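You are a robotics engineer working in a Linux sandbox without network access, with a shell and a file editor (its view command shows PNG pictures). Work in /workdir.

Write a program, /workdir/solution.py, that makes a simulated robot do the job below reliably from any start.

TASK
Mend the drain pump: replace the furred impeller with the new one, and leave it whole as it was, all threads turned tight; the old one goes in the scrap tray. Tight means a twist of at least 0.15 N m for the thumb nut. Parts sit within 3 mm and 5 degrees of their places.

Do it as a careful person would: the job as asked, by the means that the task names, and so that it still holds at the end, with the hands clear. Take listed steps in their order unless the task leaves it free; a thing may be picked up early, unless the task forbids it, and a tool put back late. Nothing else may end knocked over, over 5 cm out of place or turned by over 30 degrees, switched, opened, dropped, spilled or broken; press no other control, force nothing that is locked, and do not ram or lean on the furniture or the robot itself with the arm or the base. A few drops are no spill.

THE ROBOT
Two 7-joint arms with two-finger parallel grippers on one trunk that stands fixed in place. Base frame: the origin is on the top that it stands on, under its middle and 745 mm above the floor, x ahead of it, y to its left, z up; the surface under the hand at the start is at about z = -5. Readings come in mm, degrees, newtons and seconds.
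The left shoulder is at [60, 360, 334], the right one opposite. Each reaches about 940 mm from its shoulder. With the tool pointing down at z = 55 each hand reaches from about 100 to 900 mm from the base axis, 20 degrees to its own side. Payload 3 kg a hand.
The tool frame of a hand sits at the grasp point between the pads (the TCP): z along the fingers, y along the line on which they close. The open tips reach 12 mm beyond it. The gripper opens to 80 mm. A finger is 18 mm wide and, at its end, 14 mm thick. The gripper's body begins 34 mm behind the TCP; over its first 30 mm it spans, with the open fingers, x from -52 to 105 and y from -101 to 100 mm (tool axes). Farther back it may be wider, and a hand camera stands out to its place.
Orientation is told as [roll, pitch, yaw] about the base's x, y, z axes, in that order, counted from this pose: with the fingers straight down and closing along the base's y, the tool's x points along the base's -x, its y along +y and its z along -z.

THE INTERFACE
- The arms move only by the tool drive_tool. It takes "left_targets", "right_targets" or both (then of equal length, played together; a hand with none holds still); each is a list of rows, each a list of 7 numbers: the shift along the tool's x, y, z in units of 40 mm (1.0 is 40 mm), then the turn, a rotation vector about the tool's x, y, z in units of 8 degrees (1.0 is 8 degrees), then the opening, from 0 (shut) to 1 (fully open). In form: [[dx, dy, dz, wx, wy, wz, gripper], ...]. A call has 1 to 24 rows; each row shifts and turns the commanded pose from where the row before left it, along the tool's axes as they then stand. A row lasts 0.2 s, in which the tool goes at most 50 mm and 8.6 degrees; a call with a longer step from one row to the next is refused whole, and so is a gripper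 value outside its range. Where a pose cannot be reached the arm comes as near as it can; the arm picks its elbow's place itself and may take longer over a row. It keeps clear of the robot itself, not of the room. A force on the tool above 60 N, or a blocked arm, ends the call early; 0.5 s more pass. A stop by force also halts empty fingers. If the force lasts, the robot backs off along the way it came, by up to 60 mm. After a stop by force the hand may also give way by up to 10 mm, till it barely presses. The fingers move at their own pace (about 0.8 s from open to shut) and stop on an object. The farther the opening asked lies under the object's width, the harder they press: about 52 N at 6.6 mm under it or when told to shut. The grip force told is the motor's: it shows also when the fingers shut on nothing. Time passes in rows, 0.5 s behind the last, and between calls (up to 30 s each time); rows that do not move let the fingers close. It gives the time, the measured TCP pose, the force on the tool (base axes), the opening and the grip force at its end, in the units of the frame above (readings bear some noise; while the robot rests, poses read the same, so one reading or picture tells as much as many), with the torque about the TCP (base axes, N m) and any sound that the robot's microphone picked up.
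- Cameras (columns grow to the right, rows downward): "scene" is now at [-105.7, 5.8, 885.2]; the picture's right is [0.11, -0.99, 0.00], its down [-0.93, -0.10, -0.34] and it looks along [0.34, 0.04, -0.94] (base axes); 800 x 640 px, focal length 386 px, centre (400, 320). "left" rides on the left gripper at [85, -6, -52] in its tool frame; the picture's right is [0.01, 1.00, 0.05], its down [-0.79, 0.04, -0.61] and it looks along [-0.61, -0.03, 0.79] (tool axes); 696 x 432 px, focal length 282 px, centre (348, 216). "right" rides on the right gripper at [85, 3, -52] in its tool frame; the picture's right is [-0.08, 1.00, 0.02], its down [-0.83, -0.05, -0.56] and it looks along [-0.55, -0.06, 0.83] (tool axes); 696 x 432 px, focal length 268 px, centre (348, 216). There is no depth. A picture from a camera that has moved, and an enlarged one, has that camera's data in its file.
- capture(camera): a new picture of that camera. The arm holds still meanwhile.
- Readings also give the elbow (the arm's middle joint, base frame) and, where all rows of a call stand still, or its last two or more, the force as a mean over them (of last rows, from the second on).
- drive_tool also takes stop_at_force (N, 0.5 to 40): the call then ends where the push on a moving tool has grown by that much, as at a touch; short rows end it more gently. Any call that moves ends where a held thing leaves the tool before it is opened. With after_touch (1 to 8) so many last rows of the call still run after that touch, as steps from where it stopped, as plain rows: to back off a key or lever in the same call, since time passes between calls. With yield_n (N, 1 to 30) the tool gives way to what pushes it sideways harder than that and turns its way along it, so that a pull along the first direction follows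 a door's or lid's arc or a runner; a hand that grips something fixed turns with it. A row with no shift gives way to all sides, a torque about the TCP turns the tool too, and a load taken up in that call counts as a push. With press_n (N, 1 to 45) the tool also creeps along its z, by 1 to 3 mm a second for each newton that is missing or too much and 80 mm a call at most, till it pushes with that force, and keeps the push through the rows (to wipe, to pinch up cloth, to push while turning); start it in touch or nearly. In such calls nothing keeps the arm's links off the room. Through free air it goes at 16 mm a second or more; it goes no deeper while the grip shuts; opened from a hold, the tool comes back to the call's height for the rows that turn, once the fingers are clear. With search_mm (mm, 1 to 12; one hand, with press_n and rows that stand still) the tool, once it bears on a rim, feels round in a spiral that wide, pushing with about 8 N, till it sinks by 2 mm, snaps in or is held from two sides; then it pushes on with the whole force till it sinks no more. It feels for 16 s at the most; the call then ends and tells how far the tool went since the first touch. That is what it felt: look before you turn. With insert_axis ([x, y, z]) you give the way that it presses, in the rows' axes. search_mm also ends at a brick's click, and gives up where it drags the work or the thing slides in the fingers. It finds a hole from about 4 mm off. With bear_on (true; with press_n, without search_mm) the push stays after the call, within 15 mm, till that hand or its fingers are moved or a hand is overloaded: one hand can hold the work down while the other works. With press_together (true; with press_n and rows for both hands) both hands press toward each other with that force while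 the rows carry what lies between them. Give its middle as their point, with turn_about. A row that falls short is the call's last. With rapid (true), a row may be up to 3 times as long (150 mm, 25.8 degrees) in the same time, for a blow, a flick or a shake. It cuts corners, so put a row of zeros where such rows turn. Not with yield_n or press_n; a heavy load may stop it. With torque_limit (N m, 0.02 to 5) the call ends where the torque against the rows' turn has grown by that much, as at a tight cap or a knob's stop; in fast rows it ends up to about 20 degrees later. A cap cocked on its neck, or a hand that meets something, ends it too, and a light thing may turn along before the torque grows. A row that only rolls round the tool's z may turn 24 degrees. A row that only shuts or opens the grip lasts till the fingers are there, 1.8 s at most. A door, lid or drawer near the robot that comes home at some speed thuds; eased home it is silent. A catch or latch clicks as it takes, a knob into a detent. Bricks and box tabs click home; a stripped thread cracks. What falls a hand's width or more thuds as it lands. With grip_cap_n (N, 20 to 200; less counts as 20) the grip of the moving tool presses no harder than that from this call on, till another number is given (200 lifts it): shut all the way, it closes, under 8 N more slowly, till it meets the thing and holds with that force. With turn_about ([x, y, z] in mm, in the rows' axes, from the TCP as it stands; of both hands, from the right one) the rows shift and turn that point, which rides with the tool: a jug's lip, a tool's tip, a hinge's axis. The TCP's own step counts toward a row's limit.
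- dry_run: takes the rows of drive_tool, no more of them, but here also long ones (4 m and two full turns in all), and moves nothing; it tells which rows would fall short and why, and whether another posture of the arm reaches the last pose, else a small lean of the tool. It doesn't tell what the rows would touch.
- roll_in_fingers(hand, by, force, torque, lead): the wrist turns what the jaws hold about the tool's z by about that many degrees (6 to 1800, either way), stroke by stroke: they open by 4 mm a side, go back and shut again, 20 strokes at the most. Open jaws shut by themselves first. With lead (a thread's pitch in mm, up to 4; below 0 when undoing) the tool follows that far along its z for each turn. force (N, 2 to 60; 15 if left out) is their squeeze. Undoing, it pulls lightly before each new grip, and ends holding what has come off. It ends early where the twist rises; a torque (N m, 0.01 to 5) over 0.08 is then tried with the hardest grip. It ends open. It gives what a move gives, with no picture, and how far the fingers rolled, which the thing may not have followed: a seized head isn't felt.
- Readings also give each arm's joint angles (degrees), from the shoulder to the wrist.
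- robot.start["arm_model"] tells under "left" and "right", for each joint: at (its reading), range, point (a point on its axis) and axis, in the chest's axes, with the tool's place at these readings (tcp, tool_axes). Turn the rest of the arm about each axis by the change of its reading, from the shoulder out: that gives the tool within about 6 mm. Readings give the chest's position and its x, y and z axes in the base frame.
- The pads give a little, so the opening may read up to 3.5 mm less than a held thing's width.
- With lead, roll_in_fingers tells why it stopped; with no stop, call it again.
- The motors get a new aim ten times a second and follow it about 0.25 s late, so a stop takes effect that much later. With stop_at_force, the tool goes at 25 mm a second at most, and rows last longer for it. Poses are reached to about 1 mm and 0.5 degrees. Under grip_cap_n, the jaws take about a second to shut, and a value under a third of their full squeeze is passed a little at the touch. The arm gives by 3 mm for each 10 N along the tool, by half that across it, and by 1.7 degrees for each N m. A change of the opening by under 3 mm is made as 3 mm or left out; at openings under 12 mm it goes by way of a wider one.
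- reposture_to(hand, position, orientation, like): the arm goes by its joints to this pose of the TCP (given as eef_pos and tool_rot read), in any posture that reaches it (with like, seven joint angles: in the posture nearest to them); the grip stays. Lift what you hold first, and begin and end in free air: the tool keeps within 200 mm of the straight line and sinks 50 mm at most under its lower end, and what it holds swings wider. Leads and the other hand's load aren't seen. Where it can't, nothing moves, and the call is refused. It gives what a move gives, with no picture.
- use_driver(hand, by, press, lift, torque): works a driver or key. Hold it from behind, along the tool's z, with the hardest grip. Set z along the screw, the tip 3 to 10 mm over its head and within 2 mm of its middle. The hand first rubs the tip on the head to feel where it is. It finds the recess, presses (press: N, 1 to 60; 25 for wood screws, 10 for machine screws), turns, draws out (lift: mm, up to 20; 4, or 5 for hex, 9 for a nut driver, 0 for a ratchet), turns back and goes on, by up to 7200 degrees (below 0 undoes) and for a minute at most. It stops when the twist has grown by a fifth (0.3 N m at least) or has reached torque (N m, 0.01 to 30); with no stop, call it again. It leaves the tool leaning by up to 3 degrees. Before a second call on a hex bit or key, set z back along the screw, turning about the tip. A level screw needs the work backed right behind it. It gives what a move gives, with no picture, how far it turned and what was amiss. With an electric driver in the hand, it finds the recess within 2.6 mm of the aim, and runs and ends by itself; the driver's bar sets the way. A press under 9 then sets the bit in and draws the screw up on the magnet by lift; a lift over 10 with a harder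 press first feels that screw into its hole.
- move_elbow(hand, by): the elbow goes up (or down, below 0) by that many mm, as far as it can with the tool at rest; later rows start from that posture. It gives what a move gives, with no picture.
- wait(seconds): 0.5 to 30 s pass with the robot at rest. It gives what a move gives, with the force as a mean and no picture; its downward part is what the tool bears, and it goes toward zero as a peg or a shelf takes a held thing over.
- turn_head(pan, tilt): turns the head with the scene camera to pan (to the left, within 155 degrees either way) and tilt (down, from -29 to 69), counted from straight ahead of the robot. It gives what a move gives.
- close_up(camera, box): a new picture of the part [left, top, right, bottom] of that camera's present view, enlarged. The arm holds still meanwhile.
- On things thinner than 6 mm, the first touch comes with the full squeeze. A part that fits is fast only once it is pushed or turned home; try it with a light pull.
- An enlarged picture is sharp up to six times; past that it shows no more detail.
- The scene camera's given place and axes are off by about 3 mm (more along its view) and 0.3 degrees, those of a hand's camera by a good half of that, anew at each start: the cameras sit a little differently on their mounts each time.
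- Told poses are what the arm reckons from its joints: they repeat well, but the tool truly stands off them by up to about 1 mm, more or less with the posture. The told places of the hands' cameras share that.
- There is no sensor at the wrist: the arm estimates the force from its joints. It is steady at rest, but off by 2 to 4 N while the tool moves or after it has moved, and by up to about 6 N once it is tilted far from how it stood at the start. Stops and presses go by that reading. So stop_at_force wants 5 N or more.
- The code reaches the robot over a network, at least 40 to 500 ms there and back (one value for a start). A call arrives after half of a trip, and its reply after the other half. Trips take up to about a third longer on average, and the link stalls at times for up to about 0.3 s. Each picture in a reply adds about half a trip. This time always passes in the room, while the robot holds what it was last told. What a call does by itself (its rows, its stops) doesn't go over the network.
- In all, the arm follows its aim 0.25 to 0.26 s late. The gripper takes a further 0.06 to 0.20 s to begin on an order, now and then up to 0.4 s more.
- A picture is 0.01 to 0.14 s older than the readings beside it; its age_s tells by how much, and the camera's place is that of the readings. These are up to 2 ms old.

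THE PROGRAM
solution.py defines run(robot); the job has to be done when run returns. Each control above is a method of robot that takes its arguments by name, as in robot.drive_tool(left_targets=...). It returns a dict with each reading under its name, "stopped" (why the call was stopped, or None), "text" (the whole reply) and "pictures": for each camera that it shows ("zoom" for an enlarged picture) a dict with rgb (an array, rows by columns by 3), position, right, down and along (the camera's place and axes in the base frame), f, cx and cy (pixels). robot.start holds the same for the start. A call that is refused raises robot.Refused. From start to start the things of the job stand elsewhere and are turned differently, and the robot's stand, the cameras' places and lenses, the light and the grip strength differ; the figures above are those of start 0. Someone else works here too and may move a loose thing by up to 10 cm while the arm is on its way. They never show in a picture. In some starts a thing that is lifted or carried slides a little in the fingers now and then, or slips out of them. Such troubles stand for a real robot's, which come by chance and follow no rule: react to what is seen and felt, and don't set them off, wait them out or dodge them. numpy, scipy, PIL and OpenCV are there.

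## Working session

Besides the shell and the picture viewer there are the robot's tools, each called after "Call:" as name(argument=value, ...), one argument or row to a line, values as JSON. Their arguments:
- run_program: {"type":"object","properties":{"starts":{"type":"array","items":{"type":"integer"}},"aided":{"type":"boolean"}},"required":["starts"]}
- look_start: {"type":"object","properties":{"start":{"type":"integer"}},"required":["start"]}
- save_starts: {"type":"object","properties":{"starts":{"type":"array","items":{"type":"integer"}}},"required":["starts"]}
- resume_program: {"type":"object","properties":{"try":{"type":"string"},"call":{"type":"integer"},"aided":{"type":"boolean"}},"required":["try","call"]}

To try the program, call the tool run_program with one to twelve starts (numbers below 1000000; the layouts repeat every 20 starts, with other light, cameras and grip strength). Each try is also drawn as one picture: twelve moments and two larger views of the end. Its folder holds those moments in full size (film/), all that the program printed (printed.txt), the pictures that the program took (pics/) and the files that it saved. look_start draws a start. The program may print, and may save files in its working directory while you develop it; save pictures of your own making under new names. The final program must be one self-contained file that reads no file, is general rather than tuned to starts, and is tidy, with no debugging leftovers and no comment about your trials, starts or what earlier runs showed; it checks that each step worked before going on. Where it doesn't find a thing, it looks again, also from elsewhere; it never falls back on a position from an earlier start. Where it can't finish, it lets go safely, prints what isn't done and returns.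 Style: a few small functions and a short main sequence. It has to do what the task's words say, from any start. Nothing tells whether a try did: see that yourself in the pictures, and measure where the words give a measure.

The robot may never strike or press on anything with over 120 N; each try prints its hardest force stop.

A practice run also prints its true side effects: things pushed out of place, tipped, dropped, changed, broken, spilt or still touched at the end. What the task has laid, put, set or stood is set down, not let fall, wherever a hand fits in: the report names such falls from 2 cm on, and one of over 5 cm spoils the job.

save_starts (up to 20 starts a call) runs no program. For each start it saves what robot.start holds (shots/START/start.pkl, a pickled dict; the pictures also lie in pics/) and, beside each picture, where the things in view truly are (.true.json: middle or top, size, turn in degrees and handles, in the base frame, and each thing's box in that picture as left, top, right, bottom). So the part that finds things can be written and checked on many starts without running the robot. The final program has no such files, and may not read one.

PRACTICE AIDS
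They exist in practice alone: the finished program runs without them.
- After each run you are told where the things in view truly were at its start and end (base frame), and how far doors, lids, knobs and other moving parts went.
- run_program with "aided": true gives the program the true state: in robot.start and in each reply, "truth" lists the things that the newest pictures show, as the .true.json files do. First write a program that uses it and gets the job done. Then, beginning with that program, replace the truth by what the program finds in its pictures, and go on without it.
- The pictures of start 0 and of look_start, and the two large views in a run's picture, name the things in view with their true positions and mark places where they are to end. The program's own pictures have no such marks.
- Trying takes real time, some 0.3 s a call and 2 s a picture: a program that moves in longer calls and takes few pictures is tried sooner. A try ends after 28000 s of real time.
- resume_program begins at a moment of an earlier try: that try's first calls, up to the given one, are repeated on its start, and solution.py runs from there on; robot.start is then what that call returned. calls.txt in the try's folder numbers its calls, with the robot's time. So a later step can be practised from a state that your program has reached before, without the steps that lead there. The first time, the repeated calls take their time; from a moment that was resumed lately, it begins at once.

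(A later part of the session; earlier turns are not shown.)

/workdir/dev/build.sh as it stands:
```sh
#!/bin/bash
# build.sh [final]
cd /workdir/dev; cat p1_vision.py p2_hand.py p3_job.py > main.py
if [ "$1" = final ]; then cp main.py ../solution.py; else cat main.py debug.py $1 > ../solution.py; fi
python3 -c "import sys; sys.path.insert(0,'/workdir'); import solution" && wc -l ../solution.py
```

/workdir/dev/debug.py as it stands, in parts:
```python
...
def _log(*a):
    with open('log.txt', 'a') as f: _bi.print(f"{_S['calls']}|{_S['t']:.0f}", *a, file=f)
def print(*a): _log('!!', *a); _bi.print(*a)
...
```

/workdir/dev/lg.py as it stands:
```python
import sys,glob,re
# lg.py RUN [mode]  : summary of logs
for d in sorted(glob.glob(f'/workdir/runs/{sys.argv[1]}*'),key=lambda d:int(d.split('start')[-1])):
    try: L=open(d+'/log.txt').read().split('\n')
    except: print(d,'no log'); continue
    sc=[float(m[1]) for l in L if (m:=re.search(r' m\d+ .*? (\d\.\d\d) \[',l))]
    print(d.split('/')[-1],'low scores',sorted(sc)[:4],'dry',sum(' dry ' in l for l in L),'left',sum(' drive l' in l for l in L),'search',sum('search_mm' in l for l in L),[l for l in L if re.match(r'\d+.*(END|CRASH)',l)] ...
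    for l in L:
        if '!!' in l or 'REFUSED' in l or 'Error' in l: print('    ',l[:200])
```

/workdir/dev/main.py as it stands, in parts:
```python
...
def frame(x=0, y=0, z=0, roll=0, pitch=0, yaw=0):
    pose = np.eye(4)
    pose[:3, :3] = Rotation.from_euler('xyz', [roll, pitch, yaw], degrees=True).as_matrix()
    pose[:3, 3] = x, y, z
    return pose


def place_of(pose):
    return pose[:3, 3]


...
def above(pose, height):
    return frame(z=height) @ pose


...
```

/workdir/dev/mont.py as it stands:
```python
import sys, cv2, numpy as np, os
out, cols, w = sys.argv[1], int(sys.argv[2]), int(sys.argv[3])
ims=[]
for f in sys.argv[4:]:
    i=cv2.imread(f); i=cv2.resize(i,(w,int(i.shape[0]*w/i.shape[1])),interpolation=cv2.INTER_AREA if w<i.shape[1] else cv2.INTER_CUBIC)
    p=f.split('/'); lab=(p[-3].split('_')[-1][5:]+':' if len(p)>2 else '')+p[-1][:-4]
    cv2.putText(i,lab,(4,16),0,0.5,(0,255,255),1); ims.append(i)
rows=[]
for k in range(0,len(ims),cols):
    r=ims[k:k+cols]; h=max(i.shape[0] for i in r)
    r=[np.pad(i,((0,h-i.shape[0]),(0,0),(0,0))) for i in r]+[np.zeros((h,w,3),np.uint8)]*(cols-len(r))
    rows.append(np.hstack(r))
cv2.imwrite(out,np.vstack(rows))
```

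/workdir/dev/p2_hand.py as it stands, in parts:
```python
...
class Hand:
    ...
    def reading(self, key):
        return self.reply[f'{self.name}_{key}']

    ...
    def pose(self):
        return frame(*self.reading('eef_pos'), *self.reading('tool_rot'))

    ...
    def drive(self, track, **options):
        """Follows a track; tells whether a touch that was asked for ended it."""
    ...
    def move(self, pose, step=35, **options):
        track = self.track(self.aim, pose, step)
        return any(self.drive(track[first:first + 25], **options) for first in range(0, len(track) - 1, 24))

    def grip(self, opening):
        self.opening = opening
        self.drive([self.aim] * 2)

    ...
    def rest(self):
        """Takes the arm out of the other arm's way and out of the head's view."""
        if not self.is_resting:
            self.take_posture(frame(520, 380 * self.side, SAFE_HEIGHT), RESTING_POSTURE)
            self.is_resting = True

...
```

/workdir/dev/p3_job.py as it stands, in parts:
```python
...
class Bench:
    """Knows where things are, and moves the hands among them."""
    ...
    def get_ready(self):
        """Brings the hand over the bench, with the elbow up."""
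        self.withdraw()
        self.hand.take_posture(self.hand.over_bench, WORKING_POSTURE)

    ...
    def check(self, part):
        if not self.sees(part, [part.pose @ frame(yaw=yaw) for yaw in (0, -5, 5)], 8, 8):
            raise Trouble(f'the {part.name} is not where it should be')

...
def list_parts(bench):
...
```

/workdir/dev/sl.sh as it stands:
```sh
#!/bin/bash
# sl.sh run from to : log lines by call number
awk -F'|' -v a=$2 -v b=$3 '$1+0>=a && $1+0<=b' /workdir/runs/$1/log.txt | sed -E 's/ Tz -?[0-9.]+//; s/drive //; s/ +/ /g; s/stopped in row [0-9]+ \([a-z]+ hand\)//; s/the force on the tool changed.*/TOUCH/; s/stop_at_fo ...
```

```bash
cd /workdir && python3 dev/lg.py 022
```

```text
022_start0 low scores [0.14, 0.15, 0.17, 0.18] dry 0 left 2 search 0 ['96|170 CRASH Traceback (most recent call last):']
     20|34 !! get_to_know: the hand camera does not make out the pump
     40|68 !! get_to_know: the hand camera does not make out the pump
     60|105 !! get_to_know: the hand camera does not make out the pump
     77|134 !! get_to_know: the hand camera does not make out the pump
     94|165 !! get_to_know: the hand camera does not make out the pump
022_start1 low scores [0.64, 0.68, 0.7, 0.71] dry 0 left 25 search 0 ['235|624 CRASH Traceback (most recent call last):']
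     205|592 !! fit_impeller: no hand has room to move the new impeller
     212|599 !! fit_impeller: no hand has room to move the new impeller
     219|606 !! fit_impeller: no hand has room to move the new impeller
     226|612 !! fit_impeller: no hand has room to move the new impeller
     233|619 !! fit_impeller: no hand has room to move the new impeller
022_start2 low scores [0.14, 0.51, 0.66, 0.69] dry 0 left 2 search 0 ['149|500 CRASH Traceback (most recent call last):']
     100|448 !! lay_aside: stopped in row 12 (right hand): the held thing left the tool
     126|482 !! lay_aside: no hand has room to move the thumb nut
     133|487 !! lay_aside: no hand has room to move the thumb nut
     140|492 !! lay_aside: no hand has room to move the thumb nut
     147|497 !! lay_aside: no hand has room to move the thumb nut
022_start3 low scores [0.02, 0.06, 0.65, 0.67] dry 0 left 60 search 1 ['468|990 CRASH Traceback (most recent call last):']
     240|621 !! fit_impeller: stopped in row 2 (left hand): the force on the tool passed its limit at 101 N (the readings are from after the stop)
     304|731 !! fit_impeller: stopped in row 2 (right hand): the force on the tool passed its limit at 60 N (the readings are from after the stop)
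     343|792 !! fit_impeller: stopped in row 2 (right hand): the force on the tool passed its limit at 60 N (the readings are from after the stop)
     420|912 !! fit_housing: stopped in row 5 (right hand): the held thing left the tool
     444|951 !! fit_housing: no hand has room to move the housing
     452|962 !! fit_housing: no hand has room to move the housing
     459|972 !! fit_housing: no hand has room to move the housing
     466|982 !! fit_housing: no hand has room to move the housing
022_start4 low scores [0.62, 0.63, 0.63, 0.63] dry 0 left 22 search 1 ['417|812 CRASH Traceback (most recent call last):']
     239|575 !! fit_impeller: the new impeller is not home
     281|630 !! fit_impeller: the new impeller is not home
     331|700 !! fit_impeller: the new impeller is not home
     373|754 !! fit_impeller: the new impeller is not home
     415|807 !! fit_impeller: the new impeller is not home
022_start5 low scores [0.01, 0.55, 0.65, 0.67] dry 3 left 71 search 2 ['565|1448 == END real=1974']
     173|549 !! scrap: the furred impeller is not in the fingers as it was
     306|768 !! fit_impeller: stopped in row 2 (left hand): the force on the tool passed its limit at 66 N (the readings are from after the stop)
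     352|841 !! fit_impeller: stopped in row 2 (right hand): the force on the tool passed its limit at 138 N (the readings are from after the stop)
     388|892 !! fit_impeller: stopped in row 2 (right hand): the force on the tool passed its limit at 120 N (the readings are from after the stop)
022_start6 low scores [0.15, 0.16, 0.25, 0.26] dry 0 left 2 search 0 ['90|168 CRASH Traceback (most recent call last):']
     20|36 !! get_to_know: the hand camera does not make out the pump
     37|67 !! get_to_know: the hand camera does not make out the pump
     54|100 !! get_to_know: the hand camera does not make out the pump
     71|132 !! get_to_know: the hand camera does not make out the pump
     88|163 !! get_to_know: the hand camera does not make out the pump
022_start8 low scores [0.69, 0.69, 0.7, 0.71] dry 0 left 2 search 0 ['377|944 CRASH Traceback (most recent call last):']
     225|711 !! fit_impeller: stopped in row 2 (right hand): the force on the tool passed its limit at 60 N (the readings are from after the stop)
     264|771 !! fit_impeller: stopped in row 2 (right hand): the force on the tool passed its limit at 74 N (the readings are from after the stop)
     298|824 !! fit_impeller: stopped in row 2 (right hand): the force on the tool passed its limit at 76 N (the readings are from after the stop)
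     336|883 !! fit_impeller: stopped in row 2 (right hand): the force on the tool passed its limit at 60 N (the readings are from after the stop)
     361|920 !! fit_impeller: stopped in row 2 (right hand): the force on the tool passed its limit at 60 N (the readings are from after the stop)
022_start11 low scores [0.68, 0.68, 0.69, 0.69] dry 3 left 24 search 0 ['187|570 CRASH Traceback (most recent call last):']
     185|568 !! scrap: out of reach
022_start12 low scores [0.04, 0.07, 0.08, 0.1] dry 0 left 2 search 0 ['102|183 CRASH Traceback (most recent call last):']
     36|66 !! find: the new impeller is not to be seen
     52|94 !! find: the new impeller is not to be seen
     68|123 !! find: the new impeller is not to be seen
     84|150 !! find: the new impeller is not to be seen
     100|179 !! find: the new impeller is not to be seen
022_start13 low scores [0.67, 0.68, 0.69, 0.69] dry 0 left 62 search 2 ['404|1239 == END real=1680']
022_start17 low scores [0.03, 0.03, 0.04, 0.13] dry 1142 left 71 search 0 ['1703|1575 CRASH Traceback (most recent call last):']
     224|746 !! fit_impeller: stopped in row 2 (right hand): the force on the tool passed its limit at 89 N (the readings are from after the stop)
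     288|834 !! fit_housing: stopped in row 4 (right hand): the held thing left the tool
     540|943 !! fit_housing: the housing is not to be seen
     991|1186 !! fit_housing: the housing is not to be seen
     1331|1362 !! fit_housing: the housing is not to be seen
     1701|1564 !! fit_housing: the housing is not to be seen
```

```bash
cd /workdir && dev/sl.sh 022_start5 338 353 j; echo; dev/sl.sh 022_start8 214 226; echo; dev/sl.sh 022_start4 216 239
```

```text
338|816 * r {'saf': 7} [330.9 -34.5 92.5] [0.5 -0.7 54.7] F[-2 2 0] gap 37.3 j[48 9 2 152 1 18 -6] : TOUCH
339|820 * r {'press_n': 10, 'search_mm': 3} [331.4 -33.1 78.6] [0.5 -0.5 54.7] F[-2 -0 2] gap 37.3 j[48 11 2 152 1 17 -5] : it sank and bears again, or is held fr 
340|821 r [331.4 -33.1 78.6] [0.5 -0.5 54.7] F[-1 0 -2] gap 37.3 j[48 11 2 152 1 17 -5] 
341|821 m78 new imp(held) 0.76 [331.5 -32.9 63.4]y54.4t0.9 d[-0.9 -0.6 0.6] TRUE new imp[331 -34 75]t0
342|826 * r {'press_n': 35} [331.4 -33.0 78.4] [0.4 -0.8 54.7] F[-11 -12 36] gap 37.3 j[48 11 2 152 0 16 -5] 
343|828 r [331.2 -32.9 77.9] [0.4 -0.9 54.8] F[-3 -3 1] gap 37.3 j[48 12 2 152 0 16 -5] 
344|828 m79 new imp(held) 0.72 [331.3 -33.0 63.3]y54.5t0.1 d[-0.1 -0.4 0.6] TRUE new imp[331 -34 74]t0
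345|831 r [331.3 -32.9 78.0] [0.4 -0.8 54.7] F[-1 -2 -0] gap 48.5 j[48 12 2 152 0 16 -5] 
346|832 r [330.9 -33.9 113.5] [0.4 -0.8 54.7] F[-1 -1 -3] gap 48.5 j[48 5 2 152 1 22 -5] 
347|832 m80 new imp 0.84 [331.1 -33.3 63.5]y54.6t0.4 d[-0.2 -0.3 0.2] TRUE new imp[331 -34 74]t0
348|834 r [331.3 -33.5 103.6] [0.2 0.3 54.8] F[-0 -0 1] gap 48.5 j[48 7 2 152 -0 22 -4] 
349|835 r [331.3 -33.6 103.7] [0.2 0.3 54.7] F[-0 -0 1] gap 0.0 j[48 7 2 152 -0 22 -4] 
350|837 r [331.2 -33.3 97.5] [-0.2 0.0 54.2] F[-1 -0 0] gap 0.0 j[48 8 2 152 -1 20 -3] 
351|840 * r {'press_n': 45} [331.5 -33.0 96.2] [-0.2 -0.1 54.3] F[-12 -14 46] gap 0.0 j[48 8 2 152 -1 20 -3] 
352|841 * r [331.7 -31.7 96.5] [-0.1 0.1 54.3] F[-1 1 1] gap 0.3 j[48 8 2 151 -1 20 -3] : the force on the tool passed its limit 
352|841 !! fit_impeller: : the force on the tool passed its limit at 138 N (the readings are from after the stop)
353|842 r [331.6 -31.9 96.4] [-0.1 0.1 54.2] F[-0 -1 -0] gap 11.2 j[48 8 2 151 -1 20 -3] 

214|692 * r {'saf': 7} [272.7 199.7 75.7] [0.1 -0.3 66.6] F[2 1 4] gap 36.7 : TOUCH
215|695 * r {'press_n': 35} [272.7 199.7 75.7] [0.0 -0.4 66.5] F[-1 -13 33] gap 36.7 
216|696 r [272.8 199.7 75.7] [0.1 -0.4 66.5] F[4 -0 6] gap 36.7 
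217|696 m61 new imp(held) 0.80 [273.0 200.6 60.2]y66.5t0.1 d[-0.3 0.3 -0.0] TRUE new imp[273 200 71]t0
218|700 r [271.5 199.7 74.4] [0.5 -0.2 66.5] F[1 2 2] gap 47.9 
219|701 r [272.3 199.2 109.4] [0.5 -0.2 66.5] F[3 3 1] gap 47.9 
220|701 m62 new imp 0.86 [273.2 200.3 60.3]y67.0t0.5 d[0.2 -0.3 0.1] TRUE new imp[273 200 71]t0
221|703 r [273.0 200.2 99.6] [-0.1 0.1 67.0] F[2 2 2] gap 47.9 
222|705 r [273.0 200.2 99.7] [-0.1 0.1 67.0] F[2 2 2] gap 0.0 
223|706 r [273.2 200.2 94.1] [-0.1 0.1 67.0] F[2 2 2] gap 0.0 
224|710 * r {'press_n': 45} [273.4 200.3 92.5] [-0.3 -0.1 67.0] F[-4 -17 44] gap 0.0 
225|711 * r [274.1 201.1 93.0] [-0.1 0.1 67.0] F[4 2 2] gap 9.9 : the force on the tool passed its limit 
225|711 !! fit_impeller: : the force on the tool passed its limit at 60 N (the readings are from after the stop)
226|712 r [273.8 201.0 93.0] [-0.1 0.1 67.0] F[3 1 1] gap 21.1 

216|544 r [308.4 103.0 98.4] [-0.2 -0.3 66.4] F[-2 -0 3] gap 36.2 
217|544 m57 new imp(held) 0.68 [308.7 103.7 82.0]y66.5t0.5 d[-0.2 0.3 0.4] TRUE new imp[307 102 93]t0
218|547 r [308.4 103.0 98.8] [0.3 -0.1 66.4] F[0 -1 2] gap 36.2 
219|547 m58 new imp(held) 0.68 [308.4 103.8 82.3]y66.5t0.3 d[-0.1 0.1 -0.1] TRUE new imp[307 102 94]t0
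220|551 * r {'saf': 7} [308.3 104.8 90.2] [0.3 -0.2 66.5] F[0 2 0] gap 36.2 : TOUCH
221|554 * r {'press_n': 35} [308.5 105.5 83.1] [0.3 -0.5 66.4] F[-5 -8 34] gap 36.2 
222|555 r [308.5 105.6 83.0] [0.1 -0.4 66.4] F[1 4 5] gap 36.2 
223|555 m59 new imp(held) 0.71 [308.4 105.2 67.2]y66.6t0.1 d[-0.2 -1.2 0.7] TRUE new imp[307 105 78]t1
224|559 r [308.5 105.5 82.9] [0.1 -0.3 66.4] F[-0 1 1] gap 47.2 
225|560 r [308.0 103.2 115.2] [0.6 -0.2 66.4] F[-0 0 1] gap 47.2 
226|560 m60 new imp 0.82 [308.2 105.1 67.3]y66.6t1.1 d[-0.2 -0.2 0.1] TRUE new imp[307 105 78]t1
227|562 r [307.4 103.7 105.5] [-0.1 0.2 66.4] F[-0 -1 2] gap 47.2 
228|563 r [307.7 103.6 105.5] [-0.1 0.2 66.4] F[-0 -2 1] gap 0.0 
229|564 r [307.8 104.5 101.1] [-0.1 0.2 66.4] F[-0 -0 1] gap 0.0 
230|568 * r {'press_n': 45} [308.4 105.4 98.4] [0.0 0.1 66.4] F[-10 -15 46] gap 0.0 
231|569 r [309.0 106.0 97.5] [-0.1 0.0 66.4] F[-1 2 4] gap 0.0 
232|570 r [308.2 104.6 101.1] [-0.1 0.2 66.4] F[0 1 1] gap 0.0 
233|571 r [308.3 104.8 101.3] [-0.1 0.2 66.9] F[0 0 2] gap 11.1 
234|572 r [308.3 105.1 136.9] [-0.1 0.1 66.9] F[-0 1 1] gap 11.1 
236|574 r [308.3 104.9 141.7] [-0.1 0.2 59.8] F[-1 -2 1] gap 11.1 
237|575 r [308.2 104.6 142.1] [0.0 0.0 59.9] F[0 -1 0] gap 79.9 
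238|575 m61 new imp 0.83 [307.7 104.2 65.3]y6.6t1.9 d[-0.5 -0.6 -2.0] TRUE new imp[307 105 75]t2
239|575 m62 new imp 0.86 [307.8 104.4 65.0]y6.6t1.8 d[0.1 0.2 -0.3] TRUE new imp[307 105 75]t2
239|575 !! fit_impeller: the new impeller is not home
```

```bash
cd /workdir && dev/sl.sh 022_start0 0 40 | grep " m"; dev/sl.sh 022_start6 0 37 | grep " m"; python3 dev/mont.py tmp/a.png 3 500 runs/022_start0/m00[1-3].jpg runs/022_start6/m00[1-3].jpg
```

```text
12|16 m1 18 0.59 [306.7 16.3 21.7]y-0.0t0.0 d[18.2 1.2 -36.3] TRUE furred [289 16 69]t0
17|30 m2 10 0.99 [330.2 -1.3 431.4]y50.2t0.1 d[0.3 -1.2 1.3] TRUE thumb n[288 -31 92]t0
20|34 m3 18 0.14 [316.3 -5.0 28.4]y-7.3t4.6 d[9.6 -21.3 6.7] TRUE pump ho[276 16 81]t0
20|34 !! get_to_know: the hand camera does not make out the pump
34|53 m4 18 0.57 [306.0 17.3 22.1]y-0.0t0.0 d[18.0 -0.2 -35.9] TRUE furred [289 16 69]t0
40|68 m5 18 0.18 [290.2 5.5 17.9]y-4.1t3.3 d[-15.8 -11.8 -4.2] TRUE pump ho[276 16 81]t0
40|68 !! get_to_know: the hand camera does not make out the pump
 File "solution.py", line 610, in measure_pump
 raise Trouble('the hand camera does not make out the pump')
<run_path>.Trouble: the hand camera does not make out the pump
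12|17 m1 18 0.62 [283.7 140.2 14.1]y6.0t0.0 d[17.7 -4.8 -43.9] TRUE furred [263 134 65]t0
17|30 m2 10 0.99 [329.1 1.3 432.7]y49.9t0.1 d[-0.5 1.1 2.6] TRUE thumb n[267 88 89]t0
20|36 m3 18 0.15 [277.3 153.0 25.7]y6.7t3.7 d[-6.4 12.8 11.7] TRUE pump ho[250 133 77]t0
20|36 !! get_to_know: the hand camera does not make out the pump
31|52 m4 18 0.62 [283.8 140.2 14.0]y6.0t0.0 d[17.8 -4.8 -44.0] TRUE furred [263 134 65]t0
37|67 m5 18 0.27 [270.8 135.5 41.9]y0.5t3.4 d[-12.9 -4.8 27.9] TRUE pump ho[250 133 77]t0
37|67 !! get_to_know: the hand camera does not make out the pump
 File "solution.py", line 610, in measure_pump
 raise Trouble('the hand camera does not make out the pump')
<run_path>.Trouble: the hand camera does not make out the pump
```

View /workdir/tmp/a.png

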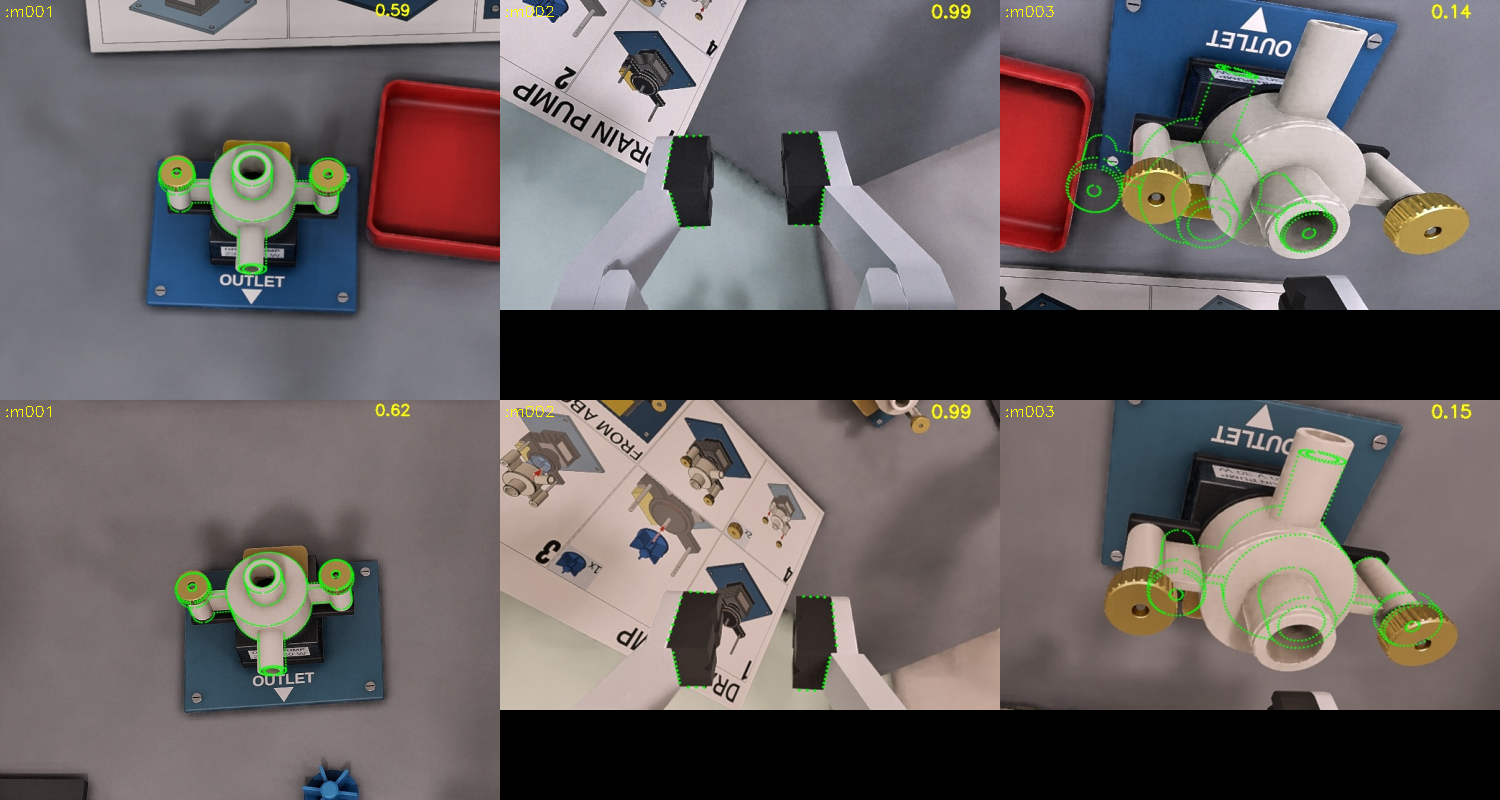

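```bash
cd /workdir && for r in 022_start4; do awk '/== scrap/{p=1} /== fit_hous/{p=0} p' runs/$r/log.txt | grep -E ' m[0-9]+|\*|==|!!' | sed -E 's/ Tz -?[0-9.]+//; s/drive //; s/ +/ /g; s/ j\[[^]]*\]//; s/stopped in row.*: the force on the tool ch.*/TOUCH/; s/ d\[[^]]*\]//' | cut -c1-130 | awk 'NR<6 || NR>14' | head -64; done
```

```text
144|438 == scrap furred impeller seat [308.2 103.9 62.1]y6.4t0.0 k=0.9686 table=-1.8 real=626
149|444 m41 furred 0.80 [308.1 104.2 62.1]y6.4t0.6 TRUE furred [307 104 72]t0
150|444 m42 furred 0.81 [308.1 104.4 61.8]y6.3t0.7 TRUE furred [307 104 72]t0
159|463 m43 10 0.99 [332.9 -2.8 427.5]y-50.1t0.1 TRUE leaflet[563 169 134]t0
163|468 m44 furred 0.83 [306.6 104.0 61.9]y-54.1t0.5 TRUE furred [307 104 72]t0
198|520 m51 new imp 0.83 [225.8 28.0 -2.5]y49.1t0.5 TRUE new imp[225 28 8]t0
202|524 m52 new imp 0.78 [226.3 28.2 -2.7]y49.0t0.7 TRUE new imp[225 28 8]t0
204|528 * r {'stop_at_force': 10} [226.3 28.6 13.4] [-0.1 0.2 48.9] F[-1 -1 1] gap 48.1 
205|528 m53 new imp 0.73 [226.1 27.8 -2.4]y49.0t0.1 TRUE new imp[225 28 8]t0
208|533 m54 new imp(held) 0.65 [226.2 29.1 11.7]y49.2t1.0 TRUE new imp[225 28 23]t0
213|539 m55 new imp(held) 0.63 [307.8 103.6 94.0]y66.3t1.4 TRUE new imp[307 103 105]t1
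215|542 m56 new imp(held) 0.66 [308.9 103.4 81.6]y66.4t0.3 TRUE new imp[308 102 93]t0
217|544 m57 new imp(held) 0.68 [308.7 103.7 82.0]y66.5t0.5 TRUE new imp[307 102 93]t0
219|547 m58 new imp(held) 0.68 [308.4 103.8 82.3]y66.5t0.3 TRUE new imp[307 102 94]t0
220|551 * r {'stop_at_force': 7} [308.3 104.8 90.2] [0.3 -0.2 66.5] F[0 2 0] gap 36.2 TOUCH
221|554 * r {'press_n': 35} [308.5 105.5 83.1] [0.3 -0.5 66.4] F[-5 -8 34] gap 36.2 
223|555 m59 new imp(held) 0.71 [308.4 105.2 67.2]y66.6t0.1 TRUE new imp[307 105 78]t1
226|560 m60 new imp 0.82 [308.2 105.1 67.3]y66.6t1.1 TRUE new imp[307 105 78]t1
230|568 * r {'press_n': 45} [308.4 105.4 98.4] [0.0 0.1 66.4] F[-10 -15 46] gap 0.0 
238|575 m61 new imp 0.83 [307.7 104.2 65.3]y6.6t1.9 TRUE new imp[307 105 75]t2
239|575 m62 new imp 0.86 [307.8 104.4 65.0]y6.6t1.8 TRUE new imp[307 105 75]t2
239|575 !! fit_impeller: the new impeller is not home
245|582 m63 new imp 0.84 [307.9 104.5 65.3]y6.6t1.7 TRUE new imp[307 105 75]t2
246|582 m64 new imp 0.85 [308.0 104.6 65.0]y6.6t1.9 TRUE new imp[307 105 75]t2
250|586 m65 new imp 0.83 [307.7 104.7 65.0]y66.6t2.2 TRUE new imp[307 105 75]t2
252|590 * r {'stop_at_force': 10} [307.8 104.9 80.7] [0.3 -0.2 66.6] F[1 -1 3] gap 48.1 
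253|590 m66 new imp 0.72 [307.8 104.7 64.7]y66.6t2.4 TRUE new imp[307 105 75]t2
256|595 m67 new imp(held) 0.69 [308.4 106.5 91.3]y66.3t0.4 TRUE new imp[307 105 102]t1
259|598 m68 new imp(held) 0.67 [308.1 103.7 94.2]y66.3t0.2 TRUE new imp[307 102 106]t0
261|601 m69 new imp(held) 0.66 [308.6 103.5 81.6]y66.3t0.3 TRUE new imp[307 102 93]t0
262|605 * r {'stop_at_force': 7} [307.9 104.0 90.8] [-0.3 -0.3 66.7] F[-1 1 -0] gap 36.2 TOUCH
263|608 * r {'press_n': 35} [308.3 104.6 84.4] [0.1 -0.3 66.6] F[-10 -10 36] gap 36.2 
265|610 m70 new imp(held) 0.63 [308.3 106.0 67.1]y66.1t0.2 TRUE new imp[308 105 79]t0
268|614 m71 new imp 0.85 [308.2 105.0 67.9]y66.5t0.4 TRUE new imp[308 105 79]t0
272|622 * r {'press_n': 45} [308.3 105.0 99.2] [0.0 -0.2 66.6] F[-6 -15 45] gap 0.0 
280|630 m72 new imp 0.85 [307.9 104.2 65.4]y6.7t2.7 TRUE new imp[307 105 76]t3
281|630 m73 new imp 0.86 [307.9 104.3 65.2]y6.6t2.7 TRUE new imp[307 105 76]t3
281|630 !! fit_impeller: the new impeller is not home
287|636 m74 new imp 0.85 [307.8 104.3 65.7]y6.7t2.7 TRUE new imp[307 105 76]t3
288|636 m75 new imp 0.83 [307.8 104.4 65.5]y6.6t2.8 TRUE new imp[307 105 76]t3
292|641 m76 new imp 0.83 [307.7 104.6 65.1]y66.7t3.2 TRUE new imp[307 105 76]t3
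294|644 * r {'stop_at_force': 10} [307.5 104.3 80.0] [0.4 -0.1 66.7] F[1 -2 0] gap 48.6 
295|644 m77 new imp 0.66 [307.7 104.7 65.4]y66.6t3.5 TRUE new imp[307 105 76]t3
298|649 m78 new imp(held) 0.65 [308.2 106.7 91.3]y66.2t1.4 TRUE new imp[307 106 102]t1
301|652 m79 new imp(held) 0.73 [308.2 103.7 94.3]y66.3t0.7 TRUE new imp[308 103 105]t1
303|655 m80 new imp(held) 0.66 [308.6 104.4 81.6]y66.2t0.3 TRUE new imp[307 103 93]t0
305|657 m81 new imp(held) 0.71 [308.6 104.4 81.6]y66.3t0.3 TRUE new imp[307 103 93]t0
307|660 m82 new imp(held) 0.70 [307.1 103.3 82.9]y66.4t0.3 TRUE new imp[306 102 94]t1
309|665 * r {'stop_at_force': 7} [308.1 102.4 90.7] [0.6 -0.6 66.7] F[-0 1 2] gap 36.5 TOUCH
310|673 * r {'press_n': 10, 'search_mm': 3} [307.8 103.2 87.6] [1.2 -1.0 66.6] F[-1 2 2] gap 36.5 stopped in row 13 (right hand): 
312|674 m83 new imp(held) 0.73 [308.2 105.0 72.0]y66.5t0.8 TRUE new imp[307 104 83]t1
313|679 * r {'press_n': 35} [307.8 104.1 83.2] [1.2 -1.3 66.6] F[-8 -16 35] gap 36.5 
315|681 m84 new imp(held) 0.68 [308.2 105.8 67.8]y66.4t1.0 TRUE new imp[307 105 79]t1
318|685 m85 new imp 0.84 [308.0 105.1 68.0]y66.6t1.1 TRUE new imp[307 105 79]t1
322|693 * r {'press_n': 45} [308.0 106.1 99.5] [0.0 0.2 66.6] F[-10 -16 44] gap 0.0 
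330|700 m86 new imp 0.83 [307.5 104.4 65.9]y6.8t2.7 TRUE new imp[307 105 76]t3
331|700 m87 new imp 0.85 [307.6 104.5 65.8]y6.8t2.7 TRUE new imp[307 105 76]t3
331|700 !! fit_impeller: the new impeller is not home
337|707 m88 new imp 0.83 [307.7 104.3 65.9]y6.8t2.7 TRUE new imp[307 105 76]t3
338|707 m89 new imp 0.85 [307.8 104.5 65.7]y6.7t2.7 TRUE new imp[307 105 76]t3
342|711 m90 new imp 0.84 [307.8 104.5 65.7]y66.9t3.1 TRUE new imp[307 105 76]t3
344|715 * r {'stop_at_force': 10} [307.6 104.9 80.7] [0.1 0.0 66.9] F[-0 -1 1] gap 48.1 
345|715 m91 new imp 0.67 [307.8 104.7 65.3]y66.6t3.6 TRUE new imp[307 105 76]t3
348|720 m92 new imp(held) 0.68 [308.4 106.6 91.7]y66.3t0.3 TRUE new imp[308 105 103]t0
```

```bash
cd /workdir && for s in 3 5 8 13 17; do echo "-- $s $(grep '== fit_imp' runs/022_start$s/log.txt | cut -d' ' -f6-12)"; grep -B1 -A1 "press_n': [34]5" runs/022_start$s/log.txt | grep -v '^--' | sed -E 's/ Tz -?[0-9.]+//; s/drive //; s/ +/ /g; s/ j\[[^]]*\]//; s/stopped in row.*: the force on the tool ch.*/TOUCH/; s/ d\[[^]]*\]//; s/stopped in row.*passed its limit/LIMIT/' | cut -c1-130 | head -6; done
```

```text
-- 3 seat [249.4 41.5 56.5]y-1.5t0.0 k=1.0029 table=-9.7 real=741
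238|614 m61 new imp(held) 0.80 [249.6 40.1 56.7]y-61.8t0.3 TRUE new imp[249 42 67]t0
239|620 * l {'press_n': 35} [250.5 38.5 69.3] [0.0 0.2 -62.0] F[-6 8 35] gap 37.8 
240|621 * l [250.5 38.6 69.3] [0.0 0.1 -62.0] F[-2 -1 2] gap 37.8 LIMIT a 
302|726 * r {'stop_at_force': 7} [250.3 42.5 71.3] [0.0 -0.2 58.6] F[2 -0 2] gap 37.8 TOUCH
303|730 * r {'press_n': 35} [250.7 43.6 69.2] [0.0 -0.4 58.6] F[-0 -10 36] gap 37.8 
304|731 * r [250.7 43.5 69.2] [0.0 -0.1 58.6] F[2 1 2] gap 37.8 LIMIT 
-- 5 seat [331.1 -34.4 63.7]y-5.9t0.0 k=0.9942 table=-1.9 real=894
295|750 * l {'stop_at_force': 7} [330.8 -33.8 96.3] [0.2 0.4 -66.0] F[-1 1 -2] gap 37.3 TOUCH
296|753 * l {'press_n': 35} [330.9 -34.8 79.4] [-0.1 -0.1 -66.1] F[-10 12 35] gap 37.3 
297|755 l [330.9 -34.9 79.3] [0.0 0.0 -66.2] F[-3 2 4] gap 37.3 
304|764 l [330.6 -33.3 96.7] [0.0 0.1 -66.2] F[-0 1 -2] gap 0.0 
305|767 * l {'press_n': 45} [331.4 -33.5 95.7] [0.0 -0.1 -66.2] F[-11 16 45] gap 0.0 
306|768 * l [332.3 -33.8 95.8] [-0.1 0.1 -66.1] F[1 0 -1] gap 0.0 LIMIT a 
-- 8 seat [272.7 199.8 60.6]y6.6t0.0 k=0.9781 table=-4.0 real=881
214|692 * r {'stop_at_force': 7} [272.7 199.7 75.7] [0.1 -0.3 66.6] F[2 1 4] gap 36.7 TOUCH
215|695 * r {'press_n': 35} [272.7 199.7 75.7] [0.0 -0.4 66.5] F[-1 -13 33] gap 36.7 
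216|696 r [272.8 199.7 75.7] [0.1 -0.4 66.5] F[4 -0 6] gap 36.7 
223|706 r [273.2 200.2 94.1] [-0.1 0.1 67.0] F[2 2 2] gap 0.0 
224|710 * r {'press_n': 45} [273.4 200.3 92.5] [-0.3 -0.1 67.0] F[-4 -17 44] gap 0.0 
225|711 * r [274.1 201.1 93.0] [-0.1 0.1 67.0] F[4 2 2] gap 9.9 LIMIT 
-- 13 seat [191.4 27.8 60.6]y6.0t0.0 k=1.0408 table=-8.1 real=806
230|644 * l {'stop_at_force': 7} [192.1 26.8 75.5] [-0.3 0.3 -53.9] F[1 -4 2] gap 38.8 TOUCH
231|647 * l {'press_n': 35} [192.3 26.2 75.1] [0.0 0.3 -54.4] F[-1 5 38] gap 38.8 
232|648 l [192.2 26.4 75.6] [-0.2 0.6 -54.3] F[6 -7 -4] gap 38.8 
239|659 l [191.5 27.2 95.9] [0.2 0.2 -54.3] F[1 0 2] gap 0.0 
240|662 * l {'press_n': 45} [191.6 26.9 94.4] [0.3 0.1 -54.3] F[-3 16 47] gap 0.0 
241|664 l [191.6 27.0 97.6] [0.0 -0.1 -53.9] F[2 -0 0] gap 0.0 
-- 17 seat [204.5 166.3 57.0]y0.9t0.0 k=0.9659 table=-6.7 real=946
213|728 * r {'stop_at_force': 7} [204.7 166.5 78.0] [0.1 -0.4 60.8] F[-1 2 -2] gap 36.4 TOUCH
214|732 * r {'press_n': 35} [204.4 167.4 71.5] [0.4 -0.4 61.0] F[-6 -13 36] gap 36.4 
215|733 r [204.5 167.4 71.4] [0.3 -0.4 61.0] F[-2 2 4] gap 36.4 
222|742 r [204.5 167.0 89.9] [0.0 0.2 61.1] F[-0 -1 0] gap 0.0 
223|745 * r {'press_n': 45} [204.5 167.1 88.6] [-0.1 0.0 61.1] F[-6 -20 44] gap 0.0 
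224|746 * r [204.7 167.7 89.3] [0.0 0.2 61.0] F[-0 -1 1] gap 0.1 LIMIT 
```

```bash
cd /workdir && cat > dev/x_press.py <<'E'
def _run(robot):
    b=Bench(robot); h=b.hand; b.size=0.9686; b.table=-1.8; b.pump=frame(308.2,103.9,59.6,yaw=6.4)
    nuts,housing,old,new=list_parts(b); new.pose=frame(308.4,103.8,82.3,yaw=66.5); h.opening=0
    h.camera_error=np.zeros(3); b.check(new); h.camera_error=h.pose[:3,:3].T@(np.array([308.4,103.8,82.3])-place_of(new.pose)); b.check(new)
    f0=np.array(h.reading('ft_force'))
    for i in range(30):
        f=np.array(h.reading('ft_force'))-f0
        if f[2]>38: break
        h.drive([h.aim, frame(*f[:2]*0.1,-1.5)@h.aim]); b.check(new)
    _log(h.reply['text'])
    h.drive([h.aim]*8,press_n=2); b.check(new)
    h.drive([h.aim]*14,press_n=45); b.check(new)
    h.drive([h.aim]*8,press_n=2); b.check(new)
E
dev/build.sh x_press.py
```

```text
979 ../solution.py
```

Call:
resume_program(
  try="022_start4",
  call=219,
  aided=true,
)

```text
start 4: the program ran to its end; ended at 603 s after 63 calls; force stops 0; side effects: dp impeller is still touched; picture: runs/023_start4/film.png
truly, at the start (base frame, mm): new impeller middle [225.0, 28.0, 8.0], turned -161.0 degrees; pump housing middle [294.0, 103.0, 84.0], turned -84.0 degrees; thumb nut middle [302.0, 151.0, 95.0], turned -58.0 degrees; thumb nut middle [312.0, 58.0, 95.0], turned -84.0 degrees; scrap tray top [229.0, -129.0, 2.0], turned -76.0 degrees; leaflet middle [563.0, 169.0, 134.0], turned -98.0 degrees
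truly, at the end (base frame, mm): new impeller middle [308.0, 104.0, 72.0], turned -144.0 degrees; pump housing middle [421.0, -159.0, 23.0], turned -45.0 degrees; thumb nut middle [369.0, 300.0, 4.0], turned 107.0 degrees; thumb nut middle [311.0, 300.0, 4.0], turned 134.0 degrees; furred impeller middle [229.0, -128.0, 12.0], turned -106.0 degrees; scrap tray top [229.0, -129.0, 2.0], turned -76.0 degrees; leaflet middle [563.0, 169.0, 134.0], turned -98.0 degrees; scrap tray middle [229.0, -129.0, 11.0], turned -76.0 degrees
```

```bash
cd /workdir && dev/sl.sh 023_start4 0 99 | grep -v -E '^(left|chest|head)' | sed -E 's/ d\[[^]]*\]//; s/new imp//g'
```

```text
1|0 m1  0.68 [308.8 105.4 83.2]y66.4t0.3 TRUE [307 102 94]t0
2|0 m2  0.66 [308.5 103.8 82.2]y66.7t0.2 TRUE [307 102 94]t0
3|551 r [308.1 103.1 97.6] [0.3 -0.1 66.4] F[-0 -1 2] gap 36.2 
4|551 m3  0.69 [308.5 103.9 81.3]y66.4t0.4 TRUE [307 102 93]t0
5|553 r [308.4 103.1 95.8] [0.3 -0.1 66.4] F[0 -2 2] gap 36.2 
6|553 m4  0.71 [308.6 103.7 79.4]y66.5t0.3 TRUE [307 102 91]t0
7|554 r [308.3 103.0 94.6] [0.3 -0.1 66.4] F[-0 -2 2] gap 36.2 
8|554 m5  0.69 [308.5 103.7 78.4]y66.4t0.3 TRUE [307 102 89]t0
9|556 r [307.2 102.9 92.6] [0.3 -0.1 66.5] F[0 -2 1] gap 36.2 
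10|556 m6  0.70 [307.4 103.4 76.5]y66.5t0.4 TRUE [306 102 87]t0
11|558 r [307.4 103.2 92.1] [0.3 -0.1 66.4] F[1 -2 2] gap 36.2 
12|558 m7  0.73 [307.4 103.3 76.2]y66.5t0.7 TRUE [306 103 87]t0
13|559 r [307.9 103.9 91.3] [0.3 -0.2 66.4] F[0 -0 4] gap 36.2 
14|559 m8  0.71 [307.9 104.2 75.2]y66.4t0.7 TRUE [307 103 86]t1
15|561 r [308.2 104.2 90.8] [0.3 -0.3 66.5] F[1 1 6] gap 36.2 
16|561 m9  0.73 [308.3 104.4 74.8]y66.5t0.6 TRUE [307 104 86]t1
17|563 r [308.3 104.7 89.7] [0.3 -0.3 66.5] F[0 1 7] gap 36.2 
18|563 m10  0.73 [308.3 105.0 73.8]y66.5t0.8 TRUE [307 104 85]t1
19|564 r [308.3 104.7 89.7] [0.2 -0.4 66.5] F[2 2 8] gap 36.2 
20|564 m11  0.73 [308.3 104.9 73.7]y66.4t0.9 TRUE [307 104 85]t1
21|566 r [308.5 104.9 88.1] [0.3 -0.2 66.5] F[1 -1 11] gap 36.2 
22|566 m12  0.74 [308.6 104.8 72.2]y66.5t0.8 TRUE [307 104 83]t1
23|568 r [308.5 104.9 88.1] [0.2 -0.3 66.4] F[2 -3 15] gap 36.2 
24|568 m13  0.71 [308.5 104.7 72.2]y66.5t0.6 TRUE [307 104 83]t1
25|569 r [308.6 104.9 88.0] [0.3 -0.2 66.5] F[-1 -4 18] gap 36.2 
26|569 m14  0.72 [308.5 104.7 72.2]y66.6t0.7 TRUE [307 104 83]t1
27|571 r [308.5 105.1 87.3] [0.3 -0.5 66.4] F[1 -3 19] gap 36.2 
28|571 m15  0.72 [308.6 105.1 71.4]y66.5t0.9 TRUE [307 104 82]t1
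29|573 r [308.5 105.0 86.7] [0.3 -0.5 66.4] F[2 -3 19] gap 36.2 
30|573 m16  0.72 [308.6 105.2 71.0]y66.5t0.9 TRUE [307 104 82]t1
31|574 r [308.4 105.3 85.8] [0.3 -0.5 66.5] F[-2 -2 22] gap 36.2 
32|574 m17  0.71 [308.7 105.5 70.0]y66.6t1.1 TRUE [308 105 81]t1
33|576 r [308.4 105.3 85.8] [0.3 -0.6 66.5] F[-1 -3 25] gap 36.2 
34|576 m18  0.68 [308.8 105.9 69.6]y66.5t1.0 TRUE [308 105 81]t1
35|578 r [308.4 105.3 85.7] [0.3 -0.6 66.4] F[-1 -4 28] gap 36.2 
36|578 m19  0.69 [308.6 105.5 69.9]y66.5t1.1 TRUE [308 105 81]t1
37|579 r [308.7 104.9 84.7] [0.3 -0.6 66.4] F[-2 -5 30] gap 36.2 
38|579 m20  0.72 [308.6 105.7 68.8]y66.5t0.9 TRUE [308 105 80]t1
39|581 r [308.6 105.0 84.0] [0.3 -0.7 66.4] F[-2 -2 30] gap 36.2 
40|581 m21  0.70 [308.5 105.3 68.1]y66.5t1.1 TRUE [308 105 79]t1
41|582 r [308.6 105.0 83.8] [0.3 -0.8 66.4] F[0 -4 32] gap 36.2 
42|582 m22  0.72 [308.5 105.2 67.9]y66.5t1.0 TRUE [308 105 79]t1
43|584 r [308.6 105.0 83.7] [0.3 -0.8 66.4] F[-1 -5 36] gap 36.2 
44|584 m23  0.73 [308.5 105.2 67.8]y66.5t0.9 TRUE [308 105 79]t1
45|586 r [308.4 105.3 81.9] [0.3 -1.0 66.4] F[-0 -2 35] gap 36.2 
46|586 m24  0.71 [308.9 105.6 66.1]y66.5t1.1 TRUE [308 104 77]t1
47|588 r [308.6 105.1 81.0] [0.3 -1.0 66.4] F[-0 -2 35] gap 36.2 
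48|588 m25  0.76 [308.6 105.0 65.1]y66.6t1.2 TRUE [308 104 76]t1
49|589 r [308.3 104.8 79.3] [0.3 -1.0 66.4] F[-0 -2 35] gap 36.2 
50|589 m26  0.77 [308.5 105.1 63.4]y66.6t1.5 TRUE [308 104 74]t1
51|591 r [308.8 105.0 77.7] [0.3 -0.9 66.4] F[-2 -1 36] gap 36.2 
52|591 m27  0.77 [308.6 105.1 62.0]y66.6t1.2 TRUE [308 104 73]t1
53|593 r [308.8 105.1 77.6] [0.3 -0.9 66.4] F[-3 -2 40] gap 36.2 
54|593 m28  0.75 [308.6 105.2 62.0]y66.6t1.1 TRUE [308 104 73]t1
54|593 time_s: 592.6
right_eef_pos: [308.8, 105.1, 77.6]
right_tool_rot: [0.3, -0.9, 66.4]
right_ft_force: [-2.6, -2.2, 40.2]
right_ft_torque: [-0.18, 0.22, -0.08]
right_finger_gap: 36.2
right_gripper_force: 37.3
right_joint angles: [77.0, 23.2, -13.8, 131.8, 13.5, 25.3, -14.2]
right_elbow: [124.1, -171.0, 593.0]
right joints allow a turn about the tool's z of: [160.0, -250.0]
55|595 * r {'press_n': 2} [308.8 105.0 77.6] [0.3 -0.8 66.4] F[5 12 3] gap 36.2 
56|595 m29  0.75 [308.6 105.0 62.0]y66.6t1.0 TRUE [308 104 73]t1
57|599 * r {'press_n': 45} [308.8 105.1 77.4] [0.2 -0.7 66.4] F[-3 -4 45] gap 36.2 
58|599 m30  0.75 [308.6 105.0 61.8]y66.6t0.8 TRUE [308 104 72]t0
59|602 * r {'press_n': 2} [308.8 105.1 77.4] [0.2 -0.7 66.4] F[6 13 0] gap 36.2 
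60|602 m31  0.75 [308.6 105.1 61.8]y66.6t0.7 TRUE [308 104 72]t0
60|602 == END real=783
```

```bash
cd /workdir && cat > dev/x_press.py <<'E'
def _run(robot):
    b=Bench(robot); h=b.hand; b.rest(); b.get_ready()
    t=[t for t in robot.start['truth'] if t['name']=='thumb nut'][0]; top=frame(*t['centre'][:2],t['foot_top_z'][1]+12.6,yaw=55)
    h.grip(0); h.move(above(top,20))
    def step(dz):
        f=np.array(h.reading('ft_force'))-f0
        h.drive([h.aim, frame(*f[:2]*0.1,dz)@h.aim])
    res={}
    for rep in range(3):
      for mode in ('slow','fast','press2','steps'):
        h.move(above(top,12)); h.move(above(top,3),step=3); h.aim=h.pose; f0=np.array(h.reading('ft_force')); _log('==',mode)
        try:
            if mode=='steps':
                while h.reading('ft_force')[2]-f0[2]<46: step(-2)
                h.drive([h.aim]*8,press_n=2)
            else:
                h.drive([h.aim]*14,press_n=45); h.aim=above(h.pose,-16)
                if mode=='slow': h.move(h.pose,step=4)
                if mode=='fast': h.move(h.pose)
                if mode=='press2': h.drive([h.aim]*8,press_n=2)
            res.setdefault(mode,[]).append('ok')
        except Trouble as e: res.setdefault(mode,[]).append(str(e).split('limit at')[-1][:6])
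        h.aim=h.pose
    h.move(above(top,50))
    print(res)
E
dev/build.sh x_press.py
```

```text
991 ../solution.py
```

Call:
run_program(
  starts=[3,5,8],
  aided=true,
)

```text
start 3: the program ran to its end; ended at 134 s after 90 calls; force stops 5, the hardest at 110 N; side effects: none; picture: runs/024_start3/film.png
truly, at the start (base frame, mm): new impeller middle [241.0, -131.0, 0.0], turned -58.0 degrees; pump housing middle [236.0, 42.0, 79.0], turned -92.0 degrees; thumb nut middle [251.0, 90.0, 91.0], turned -73.0 degrees; thumb nut middle [248.0, -7.0, 91.0], turned -118.0 degrees; scrap tray top [114.0, -139.0, -6.0], turned 143.0 degrees; leaflet middle [523.0, 51.0, 117.0], turned -88.0 degrees
truly, at the end (base frame, mm): new impeller middle [241.0, -131.0, 0.0], turned -58.0 degrees; pump housing middle [236.0, 42.0, 79.0], turned -92.0 degrees; thumb nut middle [251.0, 90.0, 91.0], turned -75.0 degrees; thumb nut middle [248.0, -7.0, 91.0], turned -118.0 degrees; furred impeller middle [249.0, 42.0, 67.0], turned -92.0 degrees; scrap tray top [114.0, -139.0, -6.0], turned 143.0 degrees; leaflet middle [523.0, 51.0, 117.0], turned -88.0 degrees; scrap tray middle [114.0, -139.0, 3.0], turned 143.0 degrees
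{'slow': [' 110 N', 'ok', 'ok'], 'fast': [' 60 N ', ' 60 N ', 'ok'], 'press2': [' 60 N ', 'ok', ' 60 N '], 'steps': ['ok', 'ok', 'ok']}

start 5: the program ran to its end; ended at 121 s after 91 calls; force stops 5, the hardest at 92 N; side effects: none; picture: runs/024_start5/film.png
truly, at the start (base frame, mm): new impeller middle [314.0, -238.0, 9.0], turned -142.0 degrees; pump housing middle [317.0, -33.0, 86.0], turned -96.0 degrees; thumb nut middle [335.0, 13.0, 98.0], turned 146.0 degrees; thumb nut middle [326.0, -81.0, 97.0], turned -96.0 degrees; scrap tray top [219.0, -250.0, 3.0], turned 85.0 degrees; leaflet middle [525.0, -153.0, 135.0], turned -106.0 degrees
truly, at the end (base frame, mm): new impeller middle [314.0, -238.0, 9.0], turned -142.0 degrees; pump housing middle [317.0, -33.0, 86.0], turned -96.0 degrees; thumb nut middle [335.0, 13.0, 98.0], turned 144.0 degrees; thumb nut middle [326.0, -81.0, 97.0], turned -96.0 degrees; furred impeller middle [330.0, -34.0, 74.0], turned -96.0 degrees; scrap tray top [219.0, -250.0, 3.0], turned 85.0 degrees; leaflet middle [525.0, -153.0, 135.0], turned -106.0 degrees; scrap tray middle [219.0, -250.0, 11.0], turned 85.0 degrees
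{'slow': [' 60 N ', ' 92 N ', ' 66 N '], 'fast': ['ok', ' 60 N ', 'ok'], 'press2': ['ok', 'ok', ' 60 N '], 'steps': ['ok', 'ok', 'ok']}

start 8: the program ran to its end; ended at 153 s after 100 calls; force stops 1, the hardest at 60 N; side effects: none; picture: runs/024_start8/film.png
truly, at the start (base frame, mm): new impeller middle [136.0, 121.0, 6.0], turned 162.0 degrees; pump housing middle [260.0, 198.0, 83.0], turned -83.0 degrees; thumb nut middle [267.0, 246.0, 94.0], turned 3.0 degrees; thumb nut middle [278.0, 153.0, 93.0], turned -83.0 degrees; scrap tray top [300.0, 11.0, 0.0], turned -74.0 degrees; leaflet middle [513.0, 337.0, 133.0], turned -87.0 degrees; scrap tray middle [300.0, 11.0, 9.0], turned -74.0 degrees
truly, at the end (base frame, mm): new impeller middle [136.0, 121.0, 6.0], turned 162.0 degrees; pump housing middle [260.0, 198.0, 83.0], turned -83.0 degrees; thumb nut middle [267.0, 246.0, 94.0], turned -5.0 degrees; thumb nut middle [278.0, 153.0, 93.0], turned -83.0 degrees; furred impeller middle [273.0, 200.0, 71.0], turned -83.0 degrees; scrap tray top [300.0, 11.0, 0.0], turned -74.0 degrees; leaflet middle [513.0, 337.0, 133.0], turned -87.0 degrees; scrap tray middle [300.0, 11.0, 9.0], turned -74.0 degrees
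{'slow': ['ok', ' 60 N ', 'ok'], 'fast': ['ok', 'ok', 'ok'], 'press2': ['ok', 'ok', 'ok'], 'steps': ['ok', 'ok', 'ok']}
```

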